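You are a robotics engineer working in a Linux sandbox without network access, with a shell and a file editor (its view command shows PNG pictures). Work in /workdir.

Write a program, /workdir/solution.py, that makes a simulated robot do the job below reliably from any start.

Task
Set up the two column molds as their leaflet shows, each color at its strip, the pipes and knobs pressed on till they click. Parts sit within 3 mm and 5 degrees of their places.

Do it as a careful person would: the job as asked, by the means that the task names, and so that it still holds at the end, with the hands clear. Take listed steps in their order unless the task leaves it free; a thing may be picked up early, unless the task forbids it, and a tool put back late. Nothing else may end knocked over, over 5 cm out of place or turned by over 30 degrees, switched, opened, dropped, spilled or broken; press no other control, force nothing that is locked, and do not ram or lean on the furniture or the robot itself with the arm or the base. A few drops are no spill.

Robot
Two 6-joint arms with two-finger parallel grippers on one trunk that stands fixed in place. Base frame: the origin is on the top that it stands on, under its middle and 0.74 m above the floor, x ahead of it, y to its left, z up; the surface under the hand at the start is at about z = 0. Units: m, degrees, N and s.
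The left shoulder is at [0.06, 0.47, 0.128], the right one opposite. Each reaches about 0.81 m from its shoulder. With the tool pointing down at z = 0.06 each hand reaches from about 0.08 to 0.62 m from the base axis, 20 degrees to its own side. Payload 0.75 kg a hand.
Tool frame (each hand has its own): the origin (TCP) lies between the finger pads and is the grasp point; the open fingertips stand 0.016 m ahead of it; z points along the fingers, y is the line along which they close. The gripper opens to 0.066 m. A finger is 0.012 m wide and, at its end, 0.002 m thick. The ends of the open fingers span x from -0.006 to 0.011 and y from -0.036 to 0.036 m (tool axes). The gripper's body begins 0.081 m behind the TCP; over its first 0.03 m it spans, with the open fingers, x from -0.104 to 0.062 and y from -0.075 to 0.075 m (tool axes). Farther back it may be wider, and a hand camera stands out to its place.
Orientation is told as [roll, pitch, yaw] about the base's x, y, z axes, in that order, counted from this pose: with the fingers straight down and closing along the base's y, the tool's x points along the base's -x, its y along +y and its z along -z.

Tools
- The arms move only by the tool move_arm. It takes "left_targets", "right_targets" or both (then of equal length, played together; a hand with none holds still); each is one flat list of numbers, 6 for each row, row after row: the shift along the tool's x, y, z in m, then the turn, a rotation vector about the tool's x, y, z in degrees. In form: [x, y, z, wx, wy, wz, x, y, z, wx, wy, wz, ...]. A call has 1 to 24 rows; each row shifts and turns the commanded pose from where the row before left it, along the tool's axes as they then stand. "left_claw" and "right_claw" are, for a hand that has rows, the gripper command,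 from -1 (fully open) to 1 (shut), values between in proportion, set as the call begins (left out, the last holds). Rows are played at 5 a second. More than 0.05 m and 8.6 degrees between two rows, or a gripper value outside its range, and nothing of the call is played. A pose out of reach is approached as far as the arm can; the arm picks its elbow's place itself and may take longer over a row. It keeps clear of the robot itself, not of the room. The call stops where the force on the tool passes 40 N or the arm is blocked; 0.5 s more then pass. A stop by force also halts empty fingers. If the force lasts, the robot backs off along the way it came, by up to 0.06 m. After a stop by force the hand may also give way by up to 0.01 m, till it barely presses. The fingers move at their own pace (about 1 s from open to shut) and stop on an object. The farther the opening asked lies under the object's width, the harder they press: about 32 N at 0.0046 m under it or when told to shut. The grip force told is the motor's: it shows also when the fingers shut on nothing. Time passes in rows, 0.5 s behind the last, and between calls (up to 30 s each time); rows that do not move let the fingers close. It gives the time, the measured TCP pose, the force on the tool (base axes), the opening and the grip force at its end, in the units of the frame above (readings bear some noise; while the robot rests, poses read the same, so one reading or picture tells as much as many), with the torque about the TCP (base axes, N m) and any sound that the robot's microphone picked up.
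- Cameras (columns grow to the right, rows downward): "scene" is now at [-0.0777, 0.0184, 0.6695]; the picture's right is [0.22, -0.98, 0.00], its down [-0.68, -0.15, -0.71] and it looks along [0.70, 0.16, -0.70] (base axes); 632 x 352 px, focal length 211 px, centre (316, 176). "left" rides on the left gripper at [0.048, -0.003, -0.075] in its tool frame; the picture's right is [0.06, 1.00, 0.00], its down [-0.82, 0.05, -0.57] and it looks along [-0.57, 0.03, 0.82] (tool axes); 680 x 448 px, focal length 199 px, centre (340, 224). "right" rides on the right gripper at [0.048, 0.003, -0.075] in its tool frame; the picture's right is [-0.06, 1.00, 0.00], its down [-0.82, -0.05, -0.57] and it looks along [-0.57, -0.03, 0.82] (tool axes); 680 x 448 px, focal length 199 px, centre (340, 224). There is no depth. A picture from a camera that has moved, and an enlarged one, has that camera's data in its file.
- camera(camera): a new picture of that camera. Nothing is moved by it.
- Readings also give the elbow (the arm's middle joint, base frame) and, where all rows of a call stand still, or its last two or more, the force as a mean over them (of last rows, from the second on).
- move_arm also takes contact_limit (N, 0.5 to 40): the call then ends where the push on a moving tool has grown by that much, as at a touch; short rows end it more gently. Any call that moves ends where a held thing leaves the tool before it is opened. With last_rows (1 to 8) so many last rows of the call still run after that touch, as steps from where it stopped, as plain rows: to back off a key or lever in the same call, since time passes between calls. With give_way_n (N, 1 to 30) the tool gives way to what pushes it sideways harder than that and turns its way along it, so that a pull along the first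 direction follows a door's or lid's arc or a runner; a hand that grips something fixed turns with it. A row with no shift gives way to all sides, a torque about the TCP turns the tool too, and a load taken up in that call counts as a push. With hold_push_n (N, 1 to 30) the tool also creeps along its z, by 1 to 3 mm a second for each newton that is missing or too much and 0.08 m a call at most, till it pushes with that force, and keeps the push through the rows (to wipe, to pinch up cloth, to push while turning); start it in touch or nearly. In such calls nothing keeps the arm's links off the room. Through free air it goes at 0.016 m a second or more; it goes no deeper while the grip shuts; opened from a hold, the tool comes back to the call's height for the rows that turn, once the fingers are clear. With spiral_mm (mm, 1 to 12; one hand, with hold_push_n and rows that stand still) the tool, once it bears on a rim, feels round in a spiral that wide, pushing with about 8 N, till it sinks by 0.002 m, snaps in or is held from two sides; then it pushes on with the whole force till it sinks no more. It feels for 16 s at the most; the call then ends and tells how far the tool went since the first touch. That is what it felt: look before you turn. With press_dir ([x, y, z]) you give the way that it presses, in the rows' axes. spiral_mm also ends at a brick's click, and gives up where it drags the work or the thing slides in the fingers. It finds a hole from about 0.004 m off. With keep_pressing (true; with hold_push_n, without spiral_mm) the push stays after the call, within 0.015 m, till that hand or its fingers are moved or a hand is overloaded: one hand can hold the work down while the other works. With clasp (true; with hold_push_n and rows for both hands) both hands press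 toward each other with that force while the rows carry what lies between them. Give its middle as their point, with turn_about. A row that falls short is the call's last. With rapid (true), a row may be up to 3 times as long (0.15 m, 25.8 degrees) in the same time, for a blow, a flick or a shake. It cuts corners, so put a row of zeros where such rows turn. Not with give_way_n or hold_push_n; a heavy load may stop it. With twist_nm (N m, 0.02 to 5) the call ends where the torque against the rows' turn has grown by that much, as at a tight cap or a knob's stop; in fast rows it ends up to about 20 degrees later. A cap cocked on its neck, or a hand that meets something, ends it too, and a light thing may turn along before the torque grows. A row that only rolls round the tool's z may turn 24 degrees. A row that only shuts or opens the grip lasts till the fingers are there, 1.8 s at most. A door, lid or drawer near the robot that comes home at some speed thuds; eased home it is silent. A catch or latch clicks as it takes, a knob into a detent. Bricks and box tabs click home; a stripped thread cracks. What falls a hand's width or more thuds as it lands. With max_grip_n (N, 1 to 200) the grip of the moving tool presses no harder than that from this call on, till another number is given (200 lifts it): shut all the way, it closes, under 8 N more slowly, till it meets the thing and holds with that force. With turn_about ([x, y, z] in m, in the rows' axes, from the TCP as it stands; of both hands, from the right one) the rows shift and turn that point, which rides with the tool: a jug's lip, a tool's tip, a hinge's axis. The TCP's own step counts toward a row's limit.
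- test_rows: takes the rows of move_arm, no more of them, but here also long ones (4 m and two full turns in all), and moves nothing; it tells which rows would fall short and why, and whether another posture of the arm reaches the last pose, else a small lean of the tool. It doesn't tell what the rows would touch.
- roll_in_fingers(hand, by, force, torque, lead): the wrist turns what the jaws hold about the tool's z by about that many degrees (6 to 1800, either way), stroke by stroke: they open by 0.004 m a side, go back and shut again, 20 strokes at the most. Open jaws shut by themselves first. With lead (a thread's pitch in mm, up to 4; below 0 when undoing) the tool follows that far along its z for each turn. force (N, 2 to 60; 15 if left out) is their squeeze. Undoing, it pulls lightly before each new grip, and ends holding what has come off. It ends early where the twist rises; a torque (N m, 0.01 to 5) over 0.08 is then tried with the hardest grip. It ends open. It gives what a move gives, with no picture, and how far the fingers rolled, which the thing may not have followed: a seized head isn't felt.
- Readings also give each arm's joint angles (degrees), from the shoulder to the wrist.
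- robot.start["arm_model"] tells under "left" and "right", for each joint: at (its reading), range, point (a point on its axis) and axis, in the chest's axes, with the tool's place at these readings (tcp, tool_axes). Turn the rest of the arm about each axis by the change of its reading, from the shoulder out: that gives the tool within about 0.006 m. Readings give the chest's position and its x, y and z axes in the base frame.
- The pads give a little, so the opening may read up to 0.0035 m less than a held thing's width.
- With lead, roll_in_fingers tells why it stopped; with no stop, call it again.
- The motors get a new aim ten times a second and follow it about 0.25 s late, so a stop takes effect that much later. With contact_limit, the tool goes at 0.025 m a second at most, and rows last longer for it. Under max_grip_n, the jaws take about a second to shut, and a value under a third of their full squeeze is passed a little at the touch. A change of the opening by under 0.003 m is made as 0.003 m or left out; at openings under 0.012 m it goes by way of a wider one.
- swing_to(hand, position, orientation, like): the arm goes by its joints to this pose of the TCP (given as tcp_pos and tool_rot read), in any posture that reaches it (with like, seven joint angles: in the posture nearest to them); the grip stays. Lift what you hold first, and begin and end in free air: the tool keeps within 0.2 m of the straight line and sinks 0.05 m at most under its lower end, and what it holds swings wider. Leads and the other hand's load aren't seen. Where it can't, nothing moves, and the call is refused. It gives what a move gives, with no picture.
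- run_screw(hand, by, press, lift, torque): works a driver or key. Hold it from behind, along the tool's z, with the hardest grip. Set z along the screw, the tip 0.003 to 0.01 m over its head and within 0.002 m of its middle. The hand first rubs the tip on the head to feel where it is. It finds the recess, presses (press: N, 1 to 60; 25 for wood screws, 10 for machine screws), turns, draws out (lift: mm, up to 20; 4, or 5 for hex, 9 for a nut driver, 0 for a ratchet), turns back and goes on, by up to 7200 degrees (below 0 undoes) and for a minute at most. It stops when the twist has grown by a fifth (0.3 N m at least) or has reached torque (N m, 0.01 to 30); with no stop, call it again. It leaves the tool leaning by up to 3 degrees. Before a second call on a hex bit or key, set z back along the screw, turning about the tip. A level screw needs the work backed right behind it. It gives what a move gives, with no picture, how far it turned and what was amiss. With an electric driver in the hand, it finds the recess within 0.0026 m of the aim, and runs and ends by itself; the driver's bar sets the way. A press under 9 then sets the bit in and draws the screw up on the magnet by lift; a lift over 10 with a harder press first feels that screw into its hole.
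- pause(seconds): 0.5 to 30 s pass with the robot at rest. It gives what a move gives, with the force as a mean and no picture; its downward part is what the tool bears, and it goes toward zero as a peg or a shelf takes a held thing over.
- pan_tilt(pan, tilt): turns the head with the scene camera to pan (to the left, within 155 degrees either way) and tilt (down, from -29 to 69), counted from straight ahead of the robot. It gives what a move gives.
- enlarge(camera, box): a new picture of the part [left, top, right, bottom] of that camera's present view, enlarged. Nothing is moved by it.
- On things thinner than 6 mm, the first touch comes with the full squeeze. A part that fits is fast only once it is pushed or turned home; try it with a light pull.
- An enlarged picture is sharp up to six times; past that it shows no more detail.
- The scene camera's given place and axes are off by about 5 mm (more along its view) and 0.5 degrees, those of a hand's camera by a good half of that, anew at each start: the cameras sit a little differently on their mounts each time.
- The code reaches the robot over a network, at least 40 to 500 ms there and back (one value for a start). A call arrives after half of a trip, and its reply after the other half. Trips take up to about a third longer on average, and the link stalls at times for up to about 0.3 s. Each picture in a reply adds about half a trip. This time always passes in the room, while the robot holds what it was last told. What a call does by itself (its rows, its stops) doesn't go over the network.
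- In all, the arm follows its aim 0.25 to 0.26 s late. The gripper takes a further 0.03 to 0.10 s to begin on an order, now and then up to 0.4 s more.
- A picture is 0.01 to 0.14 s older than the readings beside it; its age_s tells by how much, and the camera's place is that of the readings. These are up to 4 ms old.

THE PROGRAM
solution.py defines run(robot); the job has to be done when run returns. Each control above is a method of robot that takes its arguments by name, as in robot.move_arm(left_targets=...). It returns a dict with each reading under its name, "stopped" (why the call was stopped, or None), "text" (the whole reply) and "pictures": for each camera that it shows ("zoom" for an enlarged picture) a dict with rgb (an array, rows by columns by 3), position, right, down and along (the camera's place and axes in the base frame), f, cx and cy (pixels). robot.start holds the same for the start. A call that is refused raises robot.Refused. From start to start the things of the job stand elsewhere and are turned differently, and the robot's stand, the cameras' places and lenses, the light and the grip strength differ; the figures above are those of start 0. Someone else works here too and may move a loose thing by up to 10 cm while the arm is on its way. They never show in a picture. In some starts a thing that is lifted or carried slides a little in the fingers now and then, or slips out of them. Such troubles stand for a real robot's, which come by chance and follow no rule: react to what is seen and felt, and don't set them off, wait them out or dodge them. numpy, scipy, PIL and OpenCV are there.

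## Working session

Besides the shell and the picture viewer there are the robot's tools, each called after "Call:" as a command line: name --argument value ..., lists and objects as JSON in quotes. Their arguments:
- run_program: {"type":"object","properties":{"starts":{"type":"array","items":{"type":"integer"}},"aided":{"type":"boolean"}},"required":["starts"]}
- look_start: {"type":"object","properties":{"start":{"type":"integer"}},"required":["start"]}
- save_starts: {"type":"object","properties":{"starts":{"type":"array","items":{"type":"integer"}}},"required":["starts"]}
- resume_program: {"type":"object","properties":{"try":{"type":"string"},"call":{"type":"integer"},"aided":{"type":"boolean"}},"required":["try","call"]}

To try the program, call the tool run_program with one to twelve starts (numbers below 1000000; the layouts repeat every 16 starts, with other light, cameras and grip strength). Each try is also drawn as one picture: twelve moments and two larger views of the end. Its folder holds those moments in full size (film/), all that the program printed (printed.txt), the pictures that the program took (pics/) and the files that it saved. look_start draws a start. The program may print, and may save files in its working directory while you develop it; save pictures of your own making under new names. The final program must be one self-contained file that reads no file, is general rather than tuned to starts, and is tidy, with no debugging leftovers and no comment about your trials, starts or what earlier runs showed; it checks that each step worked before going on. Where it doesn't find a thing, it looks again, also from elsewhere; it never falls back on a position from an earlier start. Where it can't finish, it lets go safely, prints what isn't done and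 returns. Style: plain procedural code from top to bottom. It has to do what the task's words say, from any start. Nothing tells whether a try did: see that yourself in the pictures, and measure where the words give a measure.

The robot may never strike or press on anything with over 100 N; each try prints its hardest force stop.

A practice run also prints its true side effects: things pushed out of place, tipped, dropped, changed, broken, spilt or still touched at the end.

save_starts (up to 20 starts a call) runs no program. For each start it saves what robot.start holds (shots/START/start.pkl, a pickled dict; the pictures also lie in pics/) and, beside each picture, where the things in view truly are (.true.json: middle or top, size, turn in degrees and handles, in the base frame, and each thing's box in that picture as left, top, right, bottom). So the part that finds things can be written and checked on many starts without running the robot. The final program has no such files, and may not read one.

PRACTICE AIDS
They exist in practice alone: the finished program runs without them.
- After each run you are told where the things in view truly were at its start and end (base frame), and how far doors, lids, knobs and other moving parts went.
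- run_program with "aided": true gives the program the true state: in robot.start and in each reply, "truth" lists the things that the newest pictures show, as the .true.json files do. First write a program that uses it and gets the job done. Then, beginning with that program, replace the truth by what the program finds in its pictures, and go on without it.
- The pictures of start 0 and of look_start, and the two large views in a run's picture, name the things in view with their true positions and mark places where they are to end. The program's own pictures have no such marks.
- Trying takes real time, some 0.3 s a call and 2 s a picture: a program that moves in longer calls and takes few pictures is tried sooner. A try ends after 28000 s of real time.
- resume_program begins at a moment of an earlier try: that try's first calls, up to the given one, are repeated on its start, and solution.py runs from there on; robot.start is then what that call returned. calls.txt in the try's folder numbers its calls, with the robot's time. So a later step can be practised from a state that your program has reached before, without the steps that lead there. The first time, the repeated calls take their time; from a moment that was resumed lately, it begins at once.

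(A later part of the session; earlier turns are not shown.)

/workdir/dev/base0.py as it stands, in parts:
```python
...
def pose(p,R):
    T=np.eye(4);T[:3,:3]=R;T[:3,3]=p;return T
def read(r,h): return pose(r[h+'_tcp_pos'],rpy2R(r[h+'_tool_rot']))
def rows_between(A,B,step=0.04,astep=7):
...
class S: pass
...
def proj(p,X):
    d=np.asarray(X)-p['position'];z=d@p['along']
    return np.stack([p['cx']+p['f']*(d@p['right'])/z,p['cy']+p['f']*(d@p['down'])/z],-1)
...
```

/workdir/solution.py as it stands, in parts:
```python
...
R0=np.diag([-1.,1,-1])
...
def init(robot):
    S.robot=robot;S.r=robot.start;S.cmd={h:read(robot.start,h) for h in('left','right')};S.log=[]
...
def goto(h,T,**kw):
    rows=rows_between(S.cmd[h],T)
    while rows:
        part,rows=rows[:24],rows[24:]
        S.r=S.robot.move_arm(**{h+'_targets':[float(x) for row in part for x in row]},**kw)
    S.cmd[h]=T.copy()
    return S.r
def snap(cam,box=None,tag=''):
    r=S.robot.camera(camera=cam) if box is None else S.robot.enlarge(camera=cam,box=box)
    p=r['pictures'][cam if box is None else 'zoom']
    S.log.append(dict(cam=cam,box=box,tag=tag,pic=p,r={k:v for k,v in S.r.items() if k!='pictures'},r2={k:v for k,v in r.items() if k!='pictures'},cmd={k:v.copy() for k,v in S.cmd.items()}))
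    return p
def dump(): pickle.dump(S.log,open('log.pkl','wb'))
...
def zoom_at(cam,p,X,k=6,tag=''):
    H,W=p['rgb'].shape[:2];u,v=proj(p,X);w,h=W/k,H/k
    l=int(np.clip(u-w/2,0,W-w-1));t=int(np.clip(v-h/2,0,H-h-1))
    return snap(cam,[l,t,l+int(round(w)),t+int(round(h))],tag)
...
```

```bash
cd /workdir; d=$(ls -d runs/* | tail -1); cat $d/printed.txt; ls $d $d/pics | head -40
```

```text
/workdir/runs/003_start0 True 2 3.13.15 (main, Aug  5 2026, 12:25:43) [GCC 15.3.0]
zero t 0.9 left [0.3363, 0.2475, 0.2636] [0.4, 0.7, -0.1] err mm [-0.2 -0.2  0. ] deg [-0.1  0.1  0. ] F [-0.2, 0.1, 0.4] w 0.0659 q [38.8, 0.0, 0.0, 83.2, 0.1, 97.6, 38.6] None
zero t 1.8 left [0.3363, 0.2476, 0.2636] [0.4, 0.7, -0.1] err mm [-0.2 -0.1  0. ] deg [-0.1  0.1  0. ] F [-0.4, 0.0, -0.1] w 0.0659 q [38.8, 0.0, 0.0, 83.2, 0.1, 97.6, 38.6] None
zero t 2.7 left [0.3364, 0.2476, 0.2636] [0.4, 0.7, -0.1] err mm [-0.1 -0.1  0. ] deg [-0.1  0.1  0. ] F [0.1, -0.2, 0.1] w 0.0659 q [38.8, 0.0, 0.0, 83.2, 0.1, 97.6, 38.6] None
clock: 2.7
left_tcp_pos: [0.3364, 0.2476, 0.2636]
left_tool_rot: [0.4, 0.7, -0.1]
left_ft_force: [0.1, -0.2, 0.1]
left_mean force: [0.04, -0.08, 0.32]
left_wrist_torque: [0.04, -0.04, 0.02]
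left_grip_width: 0.0659
left_grip_force: 0.1
left_joint angles: [38.8, 0.0, 0.0, 83.2, 0.1, 97.6, 38.6]
left_elbow: [0.1069, 0.4329, 0.428]
right_tcp_pos: [0.2883, -0.0106, 0.2133]
right_tool_rot: [-0.9, 0.5, 0.2]
right_ft_force: [1.2, 2.3, 1.5]
right_mean force: [0.75, 1.55, 0.93]
right_wrist_torque: [-0.07, 0.07, 0.0]
right_grip_width: 0.0659
right_grip_force: 0.1
right_joint angles: [63.6, 36.8, 0.0, 37.6, 0.1, 106.6, 63.3]
right_elbow: [0.161, -0.2662, 0.3329]
left joints allow a turn about the tool's z of: [210.0, -130.0]
chest position: [0.0001, -0.0001, 0.128]
chest axes: [[1.0, 0.0, 0.0], [0.0, 1.0, 0.0], [0.0, 0.0, 1.0]]
head pan, tilt: [12.6, 44.4]
dict_keys(['stopped', 'text', 'clock', 'left_tcp_pos', 'left_tool_rot', 'left_ft_force', 'left_mean force', 'left_wrist_torque', 'left_grip_width', 'left_grip_force', 'left_joint angles', 'left_elbow', 'right_tcp_pos', 'right_tool_rot', 'right_ft_force', 'right_mean force', 'right_wrist_torque', 'right_grip_width', 'right_grip_force', 'right_joint angles', 'right_elbow', "left joints allow a turn about the tool's z of", 'chest position', 'chest axes', 'head pan, tilt', 'pictures']) dict_keys([])
time 1.3704824447631836
 t 5.5 right [0.3018, -0.4002, 0.2485] [0.6, 0.0, -0.2] err mm [ 1.8 -0.2 -1.5] deg [ 0.6 -0.  -0.2] F [4.2, 1.2, 1.6] w 0.0659 q [15.7, -20.3, 0.0, 106.9, 0.5, 93.3, 15.9] None
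 t 6.8 left [0.299, 0.1534, 0.221] [0.3, 0.4, -0.2] err mm [-1.   3.4  1. ] deg [ 0.3  0.4 -0.2] F [-2.6, 3.6, -1.5] w 0.0659 q [52.9, 7.5, 0.0, 81.9, 0.2, 91.1, 52.6] None
step01 t 7.8 left [0.2997, 0.1522, 0.2207] [0.2, 0.4, -0.2] err mm [-1.3  2.2  0.7] deg [ 0.2  0.4 -0.2] F [-2.4, 2.9, -1.1] w 0.0659 q [52.9, 7.7, 0.0, 81.6, 0.2, 91.0, 52.7] None
step01 t 8.8 left [0.3002, 0.1516, 0.2208] [0.2, 0.3, -0.2] err mm [-1.8  1.6  0.8] deg [ 0.2  0.3 -0.2] F [-3.6, 3.9, -2.4] w 0.0659 q [52.9, 7.9, 0.0, 81.5, 0.2, 91.0, 52.7] None
step01 t 9.7 left [0.3004, 0.1515, 0.2209] [0.1, 0.3, -0.2] err mm [-2.6  1.5  0.9] deg [ 0.1  0.3 -0.2] F [-2.8, 3.2, -1.1] w 0.0659 q [52.9, 7.9, 0.0, 81.5, 0.2, 91.0, 52.7] None
step01 t 10.7 left [0.3012, 0.1508, 0.2208] [0.1, 0.3, -0.2] err mm [-2.8  0.8  0.8] deg [ 0.1  0.3 -0.2] F [-3.1, 3.8, -0.8] w 0.0659 q [52.9, 8.0, 0.0, 81.2, 0.2, 91.0, 52.7] None
step01 t 11.6 left [0.3022, 0.1498, 0.2207] [0.0, 0.2, -0.1] err mm [-2.8 -0.2  0.7] deg [ 0.   0.2 -0.1] F [-2.2, 3.5, -2.1] w 0.0659 q [52.8, 8.2, 0.0, 81.0, 0.2, 91.0, 52.7] None
step0-1 t 12.5 left [0.3027, 0.15, 0.2208] [0.0, 0.2, -0.1] err mm [-1.3  0.   0.8] deg [ 0.   0.2 -0.1] F [-2.5, 3.7, -1.9] w 0.0659 q [52.7, 8.3, 0.0, 80.9, 0.2, 91.0, 52.6] None
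step0-1 t 13.5 left [0.3028, 0.1501, 0.221] [0.0, 0.2, -0.1] err mm [-0.2  0.1  1. ] deg [ 0.   0.2 -0.1] F [-0.8, 1.4, -0.7] w 0.0659 q [52.7, 8.3, 0.0, 80.9, 0.2, 91.0, 52.6] None
step0-1 t 14.4 left [0.3029, 0.1499, 0.2209] [0.0, 0.2, -0.1] err mm [ 0.9 -0.1  0.9] deg [ 0.   0.2 -0.1] F [0.9, -1.7, 0.8] w 0.0659 q [52.7, 8.3, 0.0, 80.9, 0.2, 90.9, 52.6] None
step0-1 t 15.4 left [0.3021, 0.1499, 0.2206] [0.0, 0.2, 0.0] err mm [ 1.1 -0.1  0.6] deg [0.  0.2 0. ] F [1.7, -1.0, 2.1] w 0.0659 q [52.8, 8.3, 0.0, 81.0, 0.2, 90.9, 52.8] None
step0-1 t 16.3 left [0.3011, 0.1497, 0.2197] [0.1, 0.3, 0.0] err mm [ 1.1 -0.3 -0.3] deg [ 0.1  0.3 -0. ] F [1.9, -2.4, 2.7] w 0.0659 q [52.9, 8.3, 0.0, 81.1, 0.2, 90.9, 52.9] None
step11 t 17.2 left [0.3011, 0.1498, 0.2196] [0.1, 0.3, 0.0] err mm [ 1.1 -1.2 -0.4] deg [ 0.1  0.3 -0. ] F [2.4, -3.0, 0.7] w 0.0659 q [52.9, 8.3, 0.0, 81.2, 0.2, 90.9, 52.9] None
step11 t 18.2 left [0.3009, 0.1504, 0.2176] [0.3, 0.4, 0.0] err mm [ 0.9 -1.6 -2.4] deg [ 0.3  0.4 -0. ] F [3.1, -3.3, 1.7] w 0.0659 q [52.9, 8.3, 0.0, 81.5, 0.2, 90.7, 52.9] None
step11 t 19.1 left [0.3006, 0.1511, 0.2155] [0.5, 0.5, 0.0] err mm [ 0.6 -1.9 -4.5] deg [ 0.5  0.5 -0. ] F [2.8, -3.5, 1.6] w 0.0659 q [52.9, 8.2, 0.0, 82.0, 0.1, 90.5, 52.9] None
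step11 t 20.1 left [0.3006, 0.1517, 0.2143] [0.6, 0.4, 0.0] err mm [ 0.6 -2.3 -5.7] deg [ 0.6  0.4 -0. ] F [3.7, -4.7, 1.6] w 0.0659 q [52.9, 8.1, 0.0, 82.3, 0.0, 90.3, 52.9] None
step11 t 21.0 left [0.3005, 0.1524, 0.215] [0.5, 0.3, 0.0] err mm [ 0.5 -2.6 -5. ] deg [ 0.5  0.3 -0. ] F [4.1, -4.4, 1.1] w 0.0659 q [52.9, 8.0, 0.0, 82.4, 0.0, 90.3, 52.9] None
step1-1 t 22.0 left [0.3004, 0.1525, 0.215] [0.5, 0.3, 0.0] err mm [ 0.4 -1.5 -5. ] deg [ 0.5  0.3 -0. ] F [2.3, -3.4, 1.2] w 0.0659 q [52.9, 7.9, 0.0, 82.4, 0.0, 90.3, 52.9] None
step1-1 t 22.9 left [0.3004, 0.1526, 0.2151] [0.5, 0.3, 0.0] err mm [ 0.4 -0.4 -4.9] deg [ 0.5  0.3 -0. ] F [1.8, -1.8, -0.1] w 0.0659 q [52.9, 7.9, 0.0, 82.4, -0.1, 90.3, 52.9] None
step1-1 t 23.9 left [0.3004, 0.1526, 0.2153] [0.5, 0.3, 0.0] err mm [ 0.4  0.6 -4.7] deg [ 0.5  0.3 -0. ] F [-0.1, 1.3, -0.8] w 0.0659 q [52.9, 7.9, 0.0, 82.4, -0.1, 90.3, 52.9] None
step1-1 t 24.9 left [0.3005, 0.1524, 0.2161] [0.4, 0.2, 0.0] err mm [ 0.5  1.4 -3.9] deg [ 0.4  0.2 -0. ] F [-2.4, 2.2, -1.7] w 0.0659 q [52.9, 7.9, 0.0, 82.3, -0.1, 90.3, 52.9] None
step1-1 t 25.8 left [0.301, 0.1513, 0.2182] [0.2, 0.0, 0.0] err mm [ 1.   1.3 -1.8] deg [0.2 0.  0. ] F [-1.2, 3.0, -2.5] w 0.0659 q [53.0, 7.9, 0.0, 81.9, -0.1, 90.4, 52.9] None
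step21 t 26.8 left [0.3006, 0.1508, 0.219] [0.1, 0.0, 0.0] err mm [ 0.6  0.8 -2. ] deg [0.1 0.  0. ] F [-1.4, 2.6, -1.3] w 0.0659 q [53.1, 7.9, 0.0, 81.8, -0.1, 90.4, 53.0] None
step21 t 27.8 left [0.2999, 0.1509, 0.2191] [0.3, 0.1, 0.0] err mm [-0.1  0.9 -2.9] deg [ 0.3  0.1 -0. ] F [-1.9, 1.6, -2.4] w 0.0659 q [53.1, 7.9, 0.0, 81.8, -0.1, 90.7, 53.0] None
step21 t 28.7 left [0.2999, 0.1509, 0.2193] [0.3, 0.1, 0.0] err mm [-0.1  0.9 -3.7] deg [ 0.3  0.1 -0. ] F [-0.7, 1.3, -2.4] w 0.0659 q [53.1, 7.9, 0.0, 81.7, -0.1, 90.7, 53.0] None
step21 t 29.6 left [0.3003, 0.1506, 0.2218] [0.1, 0.0, 0.0] err mm [ 0.3  0.6 -2.2] deg [0.1 0.  0. ] F [-1.6, 2.5, -2.1] w 0.0659 q [53.1, 7.9, 0.0, 81.3, -0.1, 91.0, 53.0] None
step21 t 30.6 left [0.3002, 0.1506, 0.222] [0.2, 0.0, 0.0] err mm [ 0.2  0.6 -3. ] deg [0.2 0.  0. ] F [-1.9, 2.0, -2.2] w 0.0659 q [53.1, 7.9, 0.0, 81.2, -0.1, 91.1, 53.0] None
step2-1 t 31.6 left [0.3003, 0.1506, 0.2221] [0.2, 0.0, 0.0] err mm [ 0.3  0.6 -1.9] deg [0.2 0.  0. ] F [-2.9, 2.6, -2.4] w 0.0659 q [53.1, 7.9, 0.0, 81.2, -0.1, 91.1, 53.0] None
step2-1 t 32.5 left [0.3002, 0.1504, 0.2222] [0.1, 0.0, 0.0] err mm [ 0.2  0.4 -0.8] deg [0.1 0.  0. ] F [1.1, -0.2, 0.8] w 0.0659 q [53.1, 7.9, 0.0, 81.2, -0.1, 91.1, 53.1] None
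step2-1 t 33.5 left [0.3004, 0.1502, 0.2222] [0.1, -0.1, 0.0] err mm [0.4 0.2 0.2] deg [ 0.1 -0.1  0. ] F [0.7, -0.8, 1.3] w 0.0659 q [53.1, 7.9, 0.0, 81.2, -0.1, 91.0, 53.1] None
step2-1 t 34.4 left [0.3007, 0.1497, 0.2222] [0.0, -0.2, 0.0] err mm [ 0.7 -0.3  1.2] deg [ 0.  -0.2  0. ] F [0.8, -0.7, 2.0] w 0.0659 q [53.1, 7.9, 0.0, 81.2, -0.1, 90.8, 53.1] None
step2-1 t 35.4 left [0.3006, 0.1498, 0.2209] [-0.1, -0.2, 0.0] err mm [ 0.6 -0.2  0.9] deg [-0.1 -0.2 -0. ] F [1.2, -1.7, 2.2] w 0.0659 q [53.1, 7.9, 0.0, 81.4, -0.1, 90.6, 53.1] None
time 18.977426290512085
 t 37.5 left [0.303, 0.3985, 0.2501] [-0.4, -0.1, 0.1] err mm [ 3.  -1.5  0.1] deg [-0.4 -0.1  0.1] F [3.8, -1.0, 1.2] w 0.0659 q [16.1, -20.0, 0.0, 106.3, 0.3, 93.5, 16.2] None
time 24.882187843322754
runs/003_start0:
calls.txt
film
film.png
log.pkl
pics
printed.txt
solution.py

runs/003_start0/pics:
000_left.json
000_left.png
000_right.json
000_right.png
000_scene.json
000_scene.png
043_scene.json
043_scene.png
044_zoom.json
044_zoom.png
045_zoom.json
045_zoom.png
046_zoom.json
046_zoom.png
047_zoom.json
047_zoom.png
048_zoom.json
048_zoom.png
049_zoom.json
049_zoom.png
050_zoom.json
050_zoom.png
051_zoom.json
051_zoom.png
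```

```bash
cd /workdir; cat > dev/mont.py <<'E'
import sys,cv2,numpy as np
def mont(ims,cols,out,scale=1.0):
    ims=[cv2.imread(f) if isinstance(f,str) else f for f in ims]
    H=max(i.shape[0] for i in ims);W=max(i.shape[1] for i in ims)
    ims=[cv2.copyMakeBorder(i,0,H-i.shape[0],0,W-i.shape[1],cv2.BORDER_CONSTANT) for i in ims]
    while len(ims)%cols: ims.append(np.zeros_like(ims[0]))
    M=np.vstack([np.hstack(ims[i:i+cols]) for i in range(0,len(ims),cols)])
    if scale!=1: M=cv2.resize(M,None,fx=scale,fy=scale,interpolation=cv2.INTER_AREA)
    cv2.imwrite(out,M)
if __name__=='__main__':
    mont(sys.argv[3:],int(sys.argv[1]),'/workdir/tmp/m.png',float(sys.argv[2]))
E
python3 dev/mont.py 2 1 runs/003_start0/pics/0{44,45,46,47,48,49,50,51}_zoom.png
```

```text
(no output)
```

View /workdir/tmp/m.png

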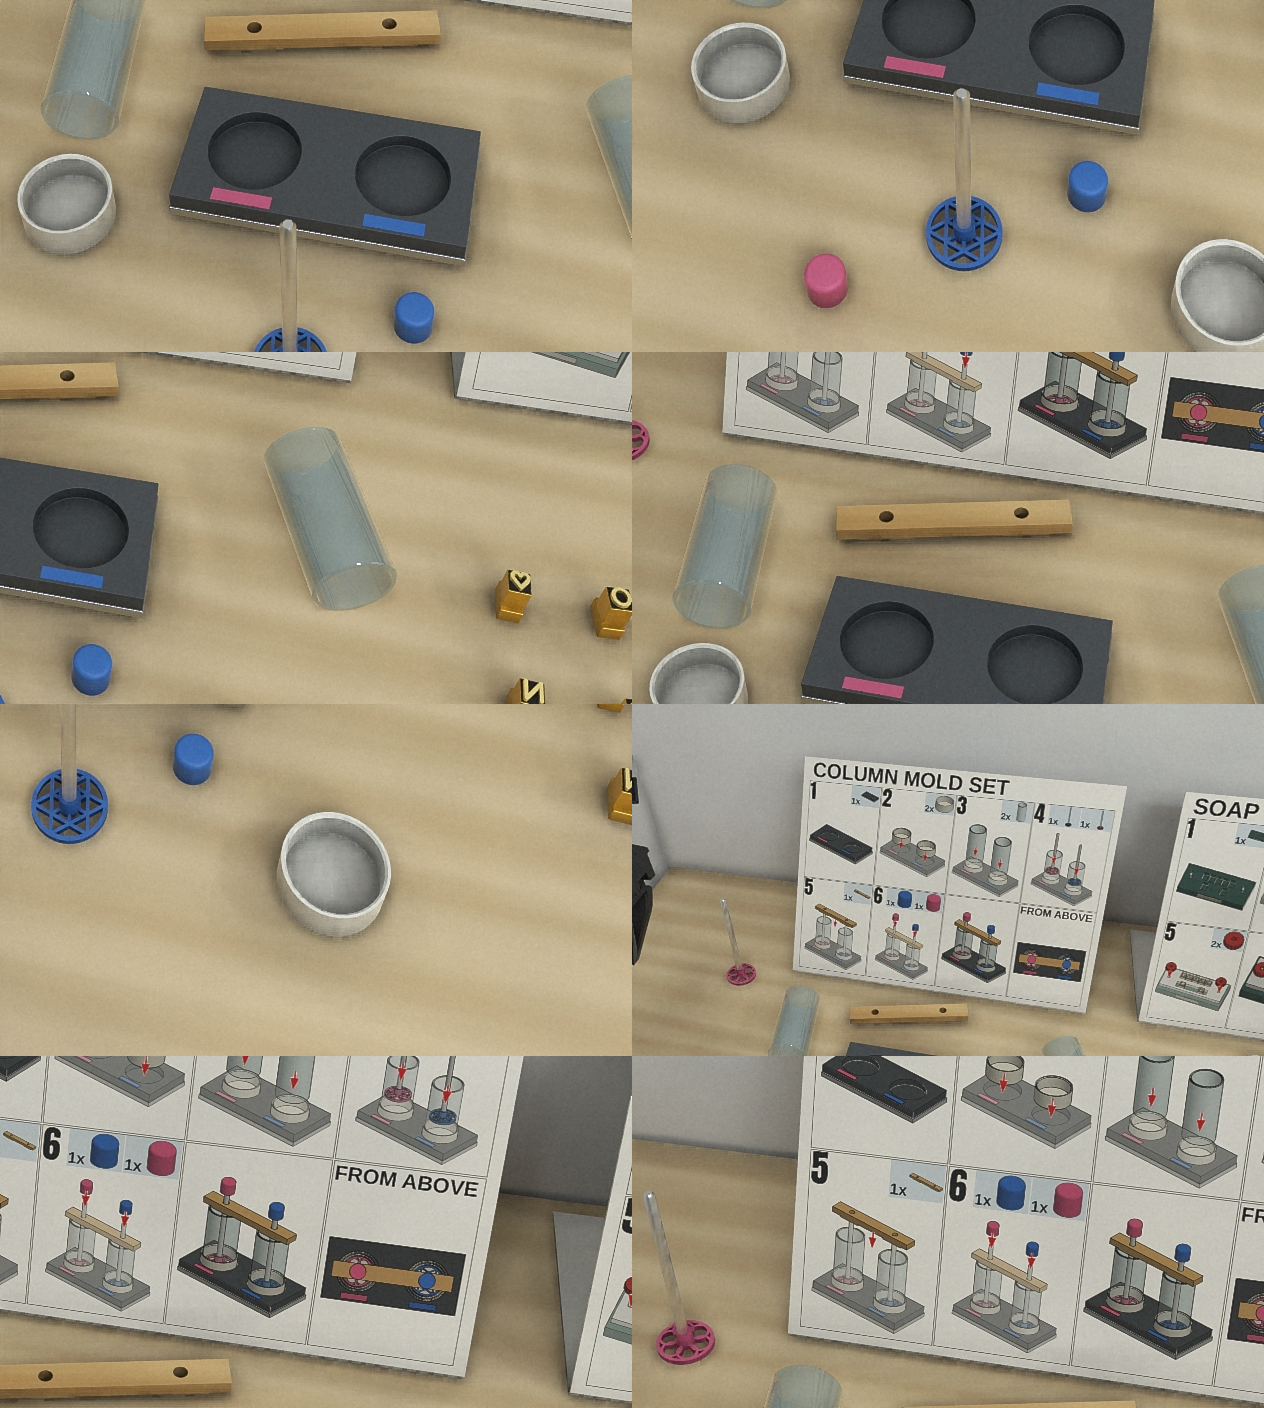

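```bash
cd /workdir; cat > dev/kin0.py <<'E'
SH={'left':np.array([0.06,0.47,0.128]),'right':np.array([0.06,-0.47,0.128])}
SG={'left':-1,'right':1}
LO=np.array([-175,-104,2,-175,-105,-175.]);HI=np.array([175,70,178,175,126,175.])
def rx(a):
    c,s=np.cos(a),np.sin(a);return np.array([[1,0,0],[0,c,-s],[0,s,c]])
def ry(a):
    c,s=np.cos(a),np.sin(a);return np.array([[c,0,s],[0,1,0],[-s,0,c]])
def rz(a):
    c,s=np.cos(a),np.sin(a);return np.array([[c,-s,0],[s,c,0],[0,0,1]])
RT=np.array([[0,0,1.],[0,1,0],[-1,0,0]])
UP=np.array([0.05955,0,0.3]);FORE=0.3;TOOL=0.1998
def fk(h,q,full=False):
    a=np.radians(q);s=SG[h]
    R1=rz(s*a[0]);R2=R1@ry(a[1]);E=SH[h]+R2@UP
    R3=R2@ry(a[2]-np.pi/2);W=E+R3[:,0]*FORE
    R4=R3@rx(s*a[3]);R5=R4@ry(a[4]);R6=R5@rx(s*a[5])
    T=pose(W+R6[:,0]*TOOL,R6@RT)
    if full: return T,[SH[h],SH[h],E,W,W,W],[s*R1[:,2],R1[:,1],R1[:,1],s*R3[:,0],R4[:,1],s*R5[:,0]]
    return T
def ik(h,T):
    s=SG[h];W=T[:3,3]-T[:3,2]*TOOL-SH[h]
    hd=np.arctan2(W[1],W[0]);r=np.hypot(W[0],W[1]);D=np.linalg.norm(W);L=np.linalg.norm(UP)
    if D>L+FORE-0.004 or D<0.1: return None
    e1=np.arctan2(W[2],r)+np.arccos((L*L+D*D-FORE**2)/(2*L*D))
    q2=np.arctan2(UP[2],UP[0])-e1
    e2=np.arctan2(W[2]-L*np.sin(e1),r-L*np.cos(e1))
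    q3=np.pi/2-q2-e2
    M=(rz(hd)@ry(-e2)).T@T[:3,:3]@RT.T
    q5=np.arccos(np.clip(M[0,0],-1,1));q4=np.arctan2(M[1,0],-M[2,0]);q6=np.arctan2(M[0,1],M[0,2])
    q=np.degrees([s*hd,q2,q3,s*q4,q5,s*q6])
    return q if np.all(q>LO+2) and np.all(q<HI-2) else None
def joints(r,h): return np.delete(np.array(r[h+'_joint angles'],float),2)
def goq(h,q,**kw):
    q0=ik(h,S.cmd[h]);n=1
    while True:
        Ts=[fk(h,q0+(q-q0)*i/n) for i in range(n+1)]
        rr=[rows_between(a,b,0.045,8) for a,b in zip(Ts,Ts[1:])]
        if all(len(x)==1 for x in rr): break
        n+=1
    rows=[x[0] for x in rr]
    while rows:
        part,rows=rows[:24],rows[24:]
        S.r=S.robot.move_arm(**{h+'_targets':[float(x) for row in part for x in row]},**kw)
    S.cmd[h]=Ts[-1]
    return S.r
E
cat dev/base0.py dev/kin0.py > dev/lib0.py; cd dev; python3 - <<'E'
from lib0 import *
for s in range(16):
    st=pickle.load(open(f'../shots/{s}/start.pkl','rb'))
    for h in('left','right'):
        m=st['arm_model'][h];q=np.delete(m['at'],2);T=fk(h,q)
        T2=read(st,h)
        p=st['pictures'][h];C=pose(p['position'],np.c_[p['right'],p['down'],p['along']]);X=np.linalg.inv(T)@C
        if s<5 or s>13: print(s,h,np.round((T[:3,3]-T2[:3,3])*1000,1),np.round(Rot.from_matrix(T[:3,:3]@T2[:3,:3].T).as_rotvec(degrees=True),2),np.round(ik(h,T)-q,3).max(),m['point'][1],np.round(X[:3,3],4),np.round(X[:3,2],3),np.round(X[:3,0],3))
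E
```

```text
0 left [-0.1 -0.1 -0.2] [-0.04  0.09 -0.07] 0.0 [0.06, 0.47, 0.0] [ 0.0471 -0.0022 -0.0765] [-0.574  0.034  0.818] [ 0.059  0.998 -0.   ]
0 right [-0.2 -0.  -0.2] [0.04 0.05 0.04] 0.0 [0.06, -0.47, 0.0] [ 0.0475  0.0033 -0.0761] [-0.574 -0.036  0.818] [-0.062  0.998  0.   ]
1 left [-0.1  0.1 -0.1] [0.04 0.01 0.  ] 0.0 [0.06, 0.47, 0.0] [ 0.0481 -0.0024 -0.0763] [-0.573  0.035  0.819] [0.062 0.998 0.   ]
1 right [-0.1 -0.  -0. ] [-0.04  0.04  0.04] -0.0 [0.06, -0.47, 0.0] [ 0.0477  0.003  -0.0761] [-0.573 -0.035  0.819] [-0.06   0.998  0.   ]
2 left [-0.2 -0.1 -0.1] [-0.03  0.08 -0.05] -0.0 [0.06, 0.47, 0.0] [ 0.0468 -0.0025 -0.0767] [-0.576  0.035  0.817] [ 0.06   0.998 -0.   ]
2 right [-0.1  0.2 -0.2] [0.02 0.08 0.06] 0.0 [0.06, -0.47, 0.0] [ 0.0472  0.0032 -0.0762] [-0.575 -0.035  0.817] [-0.061  0.998 -0.   ]
3 left [-0.   0.2 -0.3] [-0.01  0.01 -0.05] 0.0 [0.06, 0.47, 0.0] [ 0.0469 -0.0032 -0.0763] [-0.574  0.035  0.818] [0.061 0.998 0.   ]
3 right [-0.1 -0.  -0.1] [0.04 0.01 0.06] -0.0 [0.06, -0.47, 0.0] [ 0.0472  0.0029 -0.076 ] [-0.574 -0.035  0.818] [-0.06   0.998  0.   ]
4 left [-0.2  0.   0. ] [-0.03  0.03 -0.08] -0.0 [0.06, 0.47, 0.0] [ 0.0472 -0.0022 -0.0763] [-0.576  0.034  0.817] [0.06  0.998 0.   ]
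4 right [-0.1 -0.1  0.1] [-0.01  0.09  0.03] 0.0 [0.06, -0.47, 0.0] [ 0.0474  0.0032 -0.0759] [-0.576 -0.035  0.816] [-0.061  0.998  0.   ]
14 left [ 0.   0.1 -0.2] [-0.    0.03 -0.06] 0.0 [0.06, 0.47, 0.0] [ 0.0473 -0.0038 -0.0767] [-0.574  0.035  0.818] [0.061 0.998 0.   ]
14 right [-0.2  0.  -0.1] [-0.02  0.08  0.07] -0.0 [0.06, -0.47, 0.0] [ 0.0474  0.0026 -0.0762] [-0.574 -0.035  0.818] [-0.059  0.998  0.001]
15 left [-0.1  0.  -0. ] [ 0.01  0.08 -0.  ] -0.0 [0.06, 0.47, 0.0] [ 0.047  -0.0035 -0.0764] [-0.575  0.035  0.818] [ 0.06   0.998 -0.   ]
15 right [-0.1 -0.1 -0. ] [-0.01  0.03  0.03] 0.0 [0.06, -0.47, 0.0] [ 0.0472  0.0027 -0.076 ] [-0.574 -0.035  0.818] [-0.062  0.998 -0.   ]
```

```bash
cd /workdir; cat dev/lib0.py > solution.py; cat >> solution.py <<'E'
def run(robot):
    init(robot)
    rng=np.random.default_rng(1)
    st=np.array([0.365,0.1,0.022])
    p=robot.start['pictures']['left'];X=np.linalg.inv(read(robot.start,'left'))@pose(p['position'],np.c_[p['right'],p['down'],p['along']])
    for h in('left','right'):
        T=S.cmd[h].copy();T[2,3]=0.26;goto(h,T)
    goq('right',np.array([10,-40,100,0,90,0.]))
    p=snap('scene');zoom_at('scene',p,st,6,'stand')
    h='left';n=0
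    while n<40:
        q=ik(h,S.cmd[h])
        P=np.array([rng.uniform(0.2,0.42),rng.uniform(-0.05,0.33),rng.uniform(0.2,0.28)])
        az=rng.uniform(-np.pi,np.pi);tl=np.radians(rng.uniform(0,50))
        R=rz(az)@ry(tl)@rz(rng.uniform(-np.pi,np.pi))@R0
        T=pose(P,R);q=ik(h,T)
        if q is None or q[4]<20 or abs(q[3])>70: continue
        C=T@X;d=C[:3,:3].T@(st-C[:3,3])
        if d[2]<0.05 or abs(d[0]/d[2])>0.6 or not -0.8<d[1]/d[2]<-0.3: continue
        q0=ik(h,S.cmd[h])
        ok=True
        for t in np.linspace(0,1,15)[1:]:
            A=fk(h,q0+(q-q0)*t)
            for c in ([0,0,0.016],[-0.104,0,-0.081],[0.062,0.075,-0.081],[0.062,-0.075,-0.081],[0,0,-0.2]):
                w=A[:3,:3]@c+A[:3,3]
                if w[2]<0.165 or w[0]>0.5: ok=False
        if not ok: continue
        goq(h,q);robot.pause(seconds=0.5)
        p=snap(h,None,'v');S.log[-1]['r']=S.log[-1]['r2']
        zoom_at(h,p,st,2,'z');n+=1
    dump()
E
```

```text
(no output)
```

Call:
run_program --starts '[0,5]'

```text
start 0: the program crashed; ended at 2 s after 2 calls; force stops 0; side effects: none; picture: runs/004_start0/film.png
truly, at the start (base frame, m): pipe end cup middle [0.311, 0.25, 0.012], turned 103.0 degrees; pink flower screen middle [0.512, 0.382, 0.071], turned 28.0 degrees; pipe end cup middle [0.229, -0.046, 0.012], turned 151.0 degrees; blue star screen middle [0.243, 0.098, 0.071], turned -139.0 degrees; wooden guide bar middle [0.479, 0.126, 0.008], turned -76.0 degrees; clear mold pipe middle [0.415, 0.265, 0.025], turned -173.0 degrees; pink pull knob middle [0.198, 0.163, 0.01], turned -142.0 degrees; clear mold pipe middle [0.4, -0.091, 0.025], turned -161.0 degrees; blue pull knob middle [0.28, 0.035, 0.01], turned -100.0 degrees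; column mold stand middle [0.365, 0.1, 0.011], turned -90.0 degrees; letter n block middle [0.305, -0.2, 0.014], turned -94.0 degrees; heart block middle [0.375, -0.2, 0.014], turned -93.0 degrees; letter p block middle [0.305, -0.255, 0.014], turned -85.0 degrees; letter o block middle [0.375, -0.255, 0.014], turned -87.0 degrees; column mold leaflet middle [0.629, 0.1, 0.133], turned -90.0 degrees; red clamp nut middle [0.27, -0.35, 0.007], turned 0.0 degrees
truly, at the end (base frame, m): pipe end cup middle [0.311, 0.25, 0.012], turned 103.0 degrees; pink flower screen middle [0.512, 0.382, 0.071], turned 28.0 degrees; pipe end cup middle [0.229, -0.046, 0.012], turned 151.0 degrees; blue star screen middle [0.243, 0.098, 0.071], turned -139.0 degrees; wooden guide bar middle [0.479, 0.126, 0.008], turned -76.0 degrees; clear mold pipe middle [0.415, 0.265, 0.025], turned -173.0 degrees; pink pull knob middle [0.198, 0.163, 0.01], turned -142.0 degrees; clear mold pipe middle [0.4, -0.091, 0.025], turned -161.0 degrees; blue pull knob middle [0.28, 0.035, 0.01], turned -100.0 degrees; column mold stand middle [0.365, 0.1, 0.011], turned -90.0 degrees; letter n block middle [0.305, -0.2, 0.014], turned -94.0 degrees; heart block middle [0.375, -0.2, 0.014], turned -93.0 degrees; letter p block middle [0.305, -0.255, 0.014], turned -85.0 degrees; letter o block middle [0.375, -0.255, 0.014], turned -87.0 degrees; column mold leaflet middle [0.629, 0.1, 0.133], turned -90.0 degrees; red clamp nut middle [0.27, -0.35, 0.007], turned 0.0 degrees
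Traceback (most recent call last):
  File "solution.py", line 96, in run
    goq('right',np.array([10,-40,100,0,90,0.]))
    ~~~^^^^^^^^^^^^^^^^^^^^^^^^^^^^^^^^^^^^^^^^
  File "solution.py", line 79, in goq
    Ts=[fk(h,q0+(q-q0)*i/n) for i in range(n+1)]
                 ~^~~
TypeError: unsupported operand type(s) for -: 'float' and 'NoneType'

start 5: the program ran to its end; ended at 197 s after 168 calls; force stops 1, the hardest at 56 N; side effects: none; picture: runs/004_start5/film.png
truly, at the start (base frame, m): pipe end cup middle [0.335, 0.248, 0.012], turned -157.0 degrees; pink flower screen middle [0.266, 0.149, 0.071], turned -15.0 degrees; pipe end cup middle [0.26, -0.125, 0.012], turned -130.0 degrees; blue star screen middle [0.125, 0.113, 0.071], turned 162.0 degrees; wooden guide bar middle [0.471, 0.107, 0.008], turned 71.0 degrees; clear mold pipe middle [0.46, 0.33, 0.025], turned 178.0 degrees; pink pull knob middle [0.266, 0.068, 0.01], turned -2.0 degrees; clear mold pipe middle [0.377, -0.08, 0.025], turned -8.0 degrees; blue pull knob middle [0.199, -0.034, 0.01], turned 166.0 degrees; column mold stand middle [0.365, 0.1, 0.011], turned -90.0 degrees; heart block middle [0.375, -0.2, 0.014], turned -93.0 degrees; letter n block middle [0.305, -0.2, 0.014], turned -94.0 degrees; letter o block middle [0.375, -0.255, 0.014], turned -87.0 degrees; letter p block middle [0.305, -0.255, 0.014], turned -85.0 degrees; column mold leaflet middle [0.629, 0.1, 0.133], turned -90.0 degrees; red clamp nut middle [0.27, -0.35, 0.007], turned 0.0 degrees
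truly, at the end (base frame, m): pipe end cup middle [0.335, 0.248, 0.012], turned -157.0 degrees; pink flower screen middle [0.253, 0.277, 0.013], turned 162.0 degrees; pipe end cup middle [0.26, -0.125, 0.012], turned -130.0 degrees; blue star screen middle [0.125, 0.113, 0.071], turned 162.0 degrees; wooden guide bar middle [0.471, 0.107, 0.008], turned 71.0 degrees; clear mold pipe middle [0.46, 0.33, 0.025], turned 178.0 degrees; pink pull knob middle [0.266, 0.068, 0.01], turned -2.0 degrees; clear mold pipe middle [0.377, -0.08, 0.025], turned -8.0 degrees; blue pull knob middle [0.199, -0.034, 0.01], turned 166.0 degrees; column mold leaflet middle [0.651, 0.094, 0.133], turned -91.0 degrees; column mold stand middle [0.365, 0.1, 0.011], turned -90.0 degrees; red clamp nut middle [0.27, -0.43, 0.007], turned 0.0 degrees; red clamp nut middle [0.27, -0.35, 0.007], turned 0.0 degrees; embosser bed middle [0.365, -0.39, 0.022], turned -90.0 degrees; letter p block middle [0.305, -0.255, 0.014], turned -85.0 degrees; letter o block middle [0.375, -0.255, 0.014], turned -87.0 degrees
```

```bash
cd /workdir/dev; python3 - <<'E'
from lib0 import *
L=pickle.load(open('../runs/004_start5/log.pkl','rb'))
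for i,e in enumerate(L):
    if e['tag']=='v':
        r=e['r2'];T=read(r,'left');C=e['cmd']['left']
        print(i,r['clock'],np.round((T[:3,3]-C[:3,3])*1000).astype(int),np.round(Rot.from_matrix(T[:3,:3]@C[:3,:3].T).as_rotvec(degrees=True)).astype(int),joints(r,'left').astype(int))
E
```

```text
Traceback (most recent call last):
  File "<stdin>", line 5, in <module>
  File "/workdir/dev/lib0.py", line 8, in read
    def read(r,h): return pose(r[h+'_tcp_pos'],rpy2R(r[h+'_tool_rot']))
                               ~^^^^^^^^^^^^^^
KeyError: 'left_tcp_pos'
```

View /workdir/runs/004_start5/film.png

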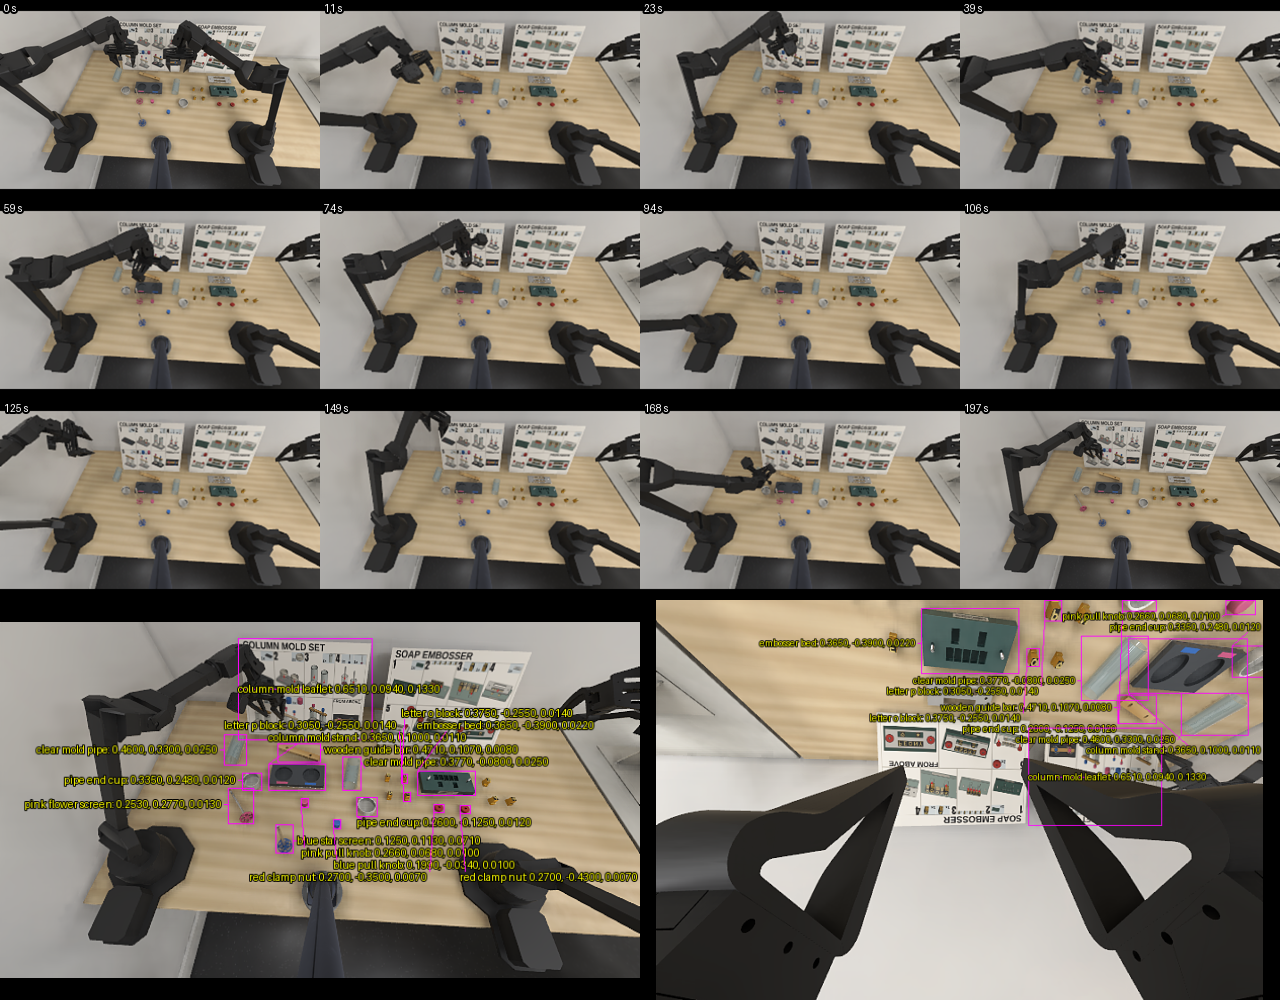

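```bash
cd /workdir/dev; python3 - <<'E'
from lib0 import *
from mont import mont
L=pickle.load(open('../runs/004_start5/log.pkl','rb'))
mont([L[i]['pic']['rgb'][:,:,::-1] for i in (2,3,10,11,24,25)],2,'../tmp/m.png')
E
```

```text
(no output)
```

View /workdir/tmp/m.png

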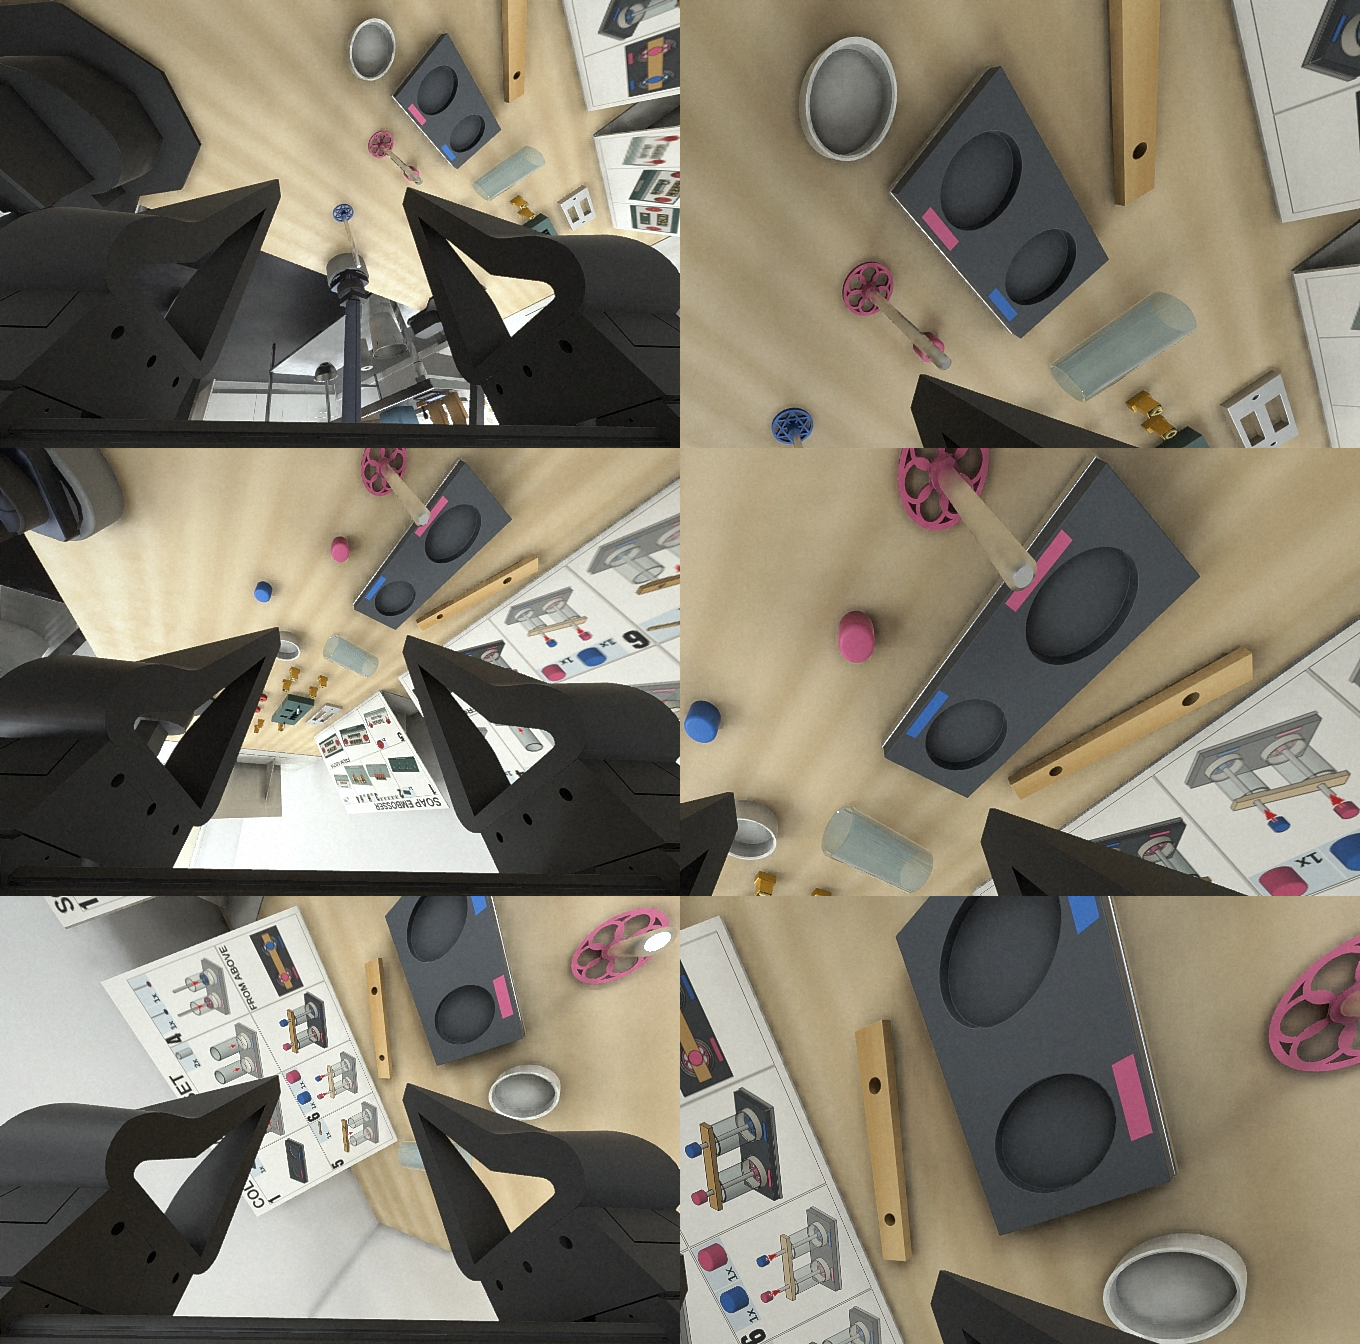

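```bash
cd /workdir/dev; python3 - <<'E'
from lib0 import *
import cv2
from mont import mont
L=pickle.load(open('../runs/003_start0/log.pkl','rb'))
def ortho(p,c,z,w,h,res=0.00025):
    u,v=np.meshgrid(np.arange(-w/2,w/2,res),np.arange(-h/2,h/2,res))
    X=np.stack([c[0]-v,c[1]-u,z+0*u],-1);uv=proj(p,X).astype(np.float32)-0.5
    im=cv2.remap(p['rgb'],uv[...,0],uv[...,1],cv2.INTER_CUBIC)[:,:,::-1].copy()
    for k in range(0,im.shape[1],40): cv2.line(im,(k,0),(k,8),(0,0,255))
    for k in range(0,im.shape[0],40): cv2.line(im,(0,k),(8,k),(0,0,255))
    return im
mont([ortho(L[1]['pic'],[0.365,0.1],0.022,0.22,0.12),ortho(L[4]['pic'],[0.479,0.126],0.015,0.22,0.09)],1,'../tmp/m.png')
E
```

```text
(no output)
```

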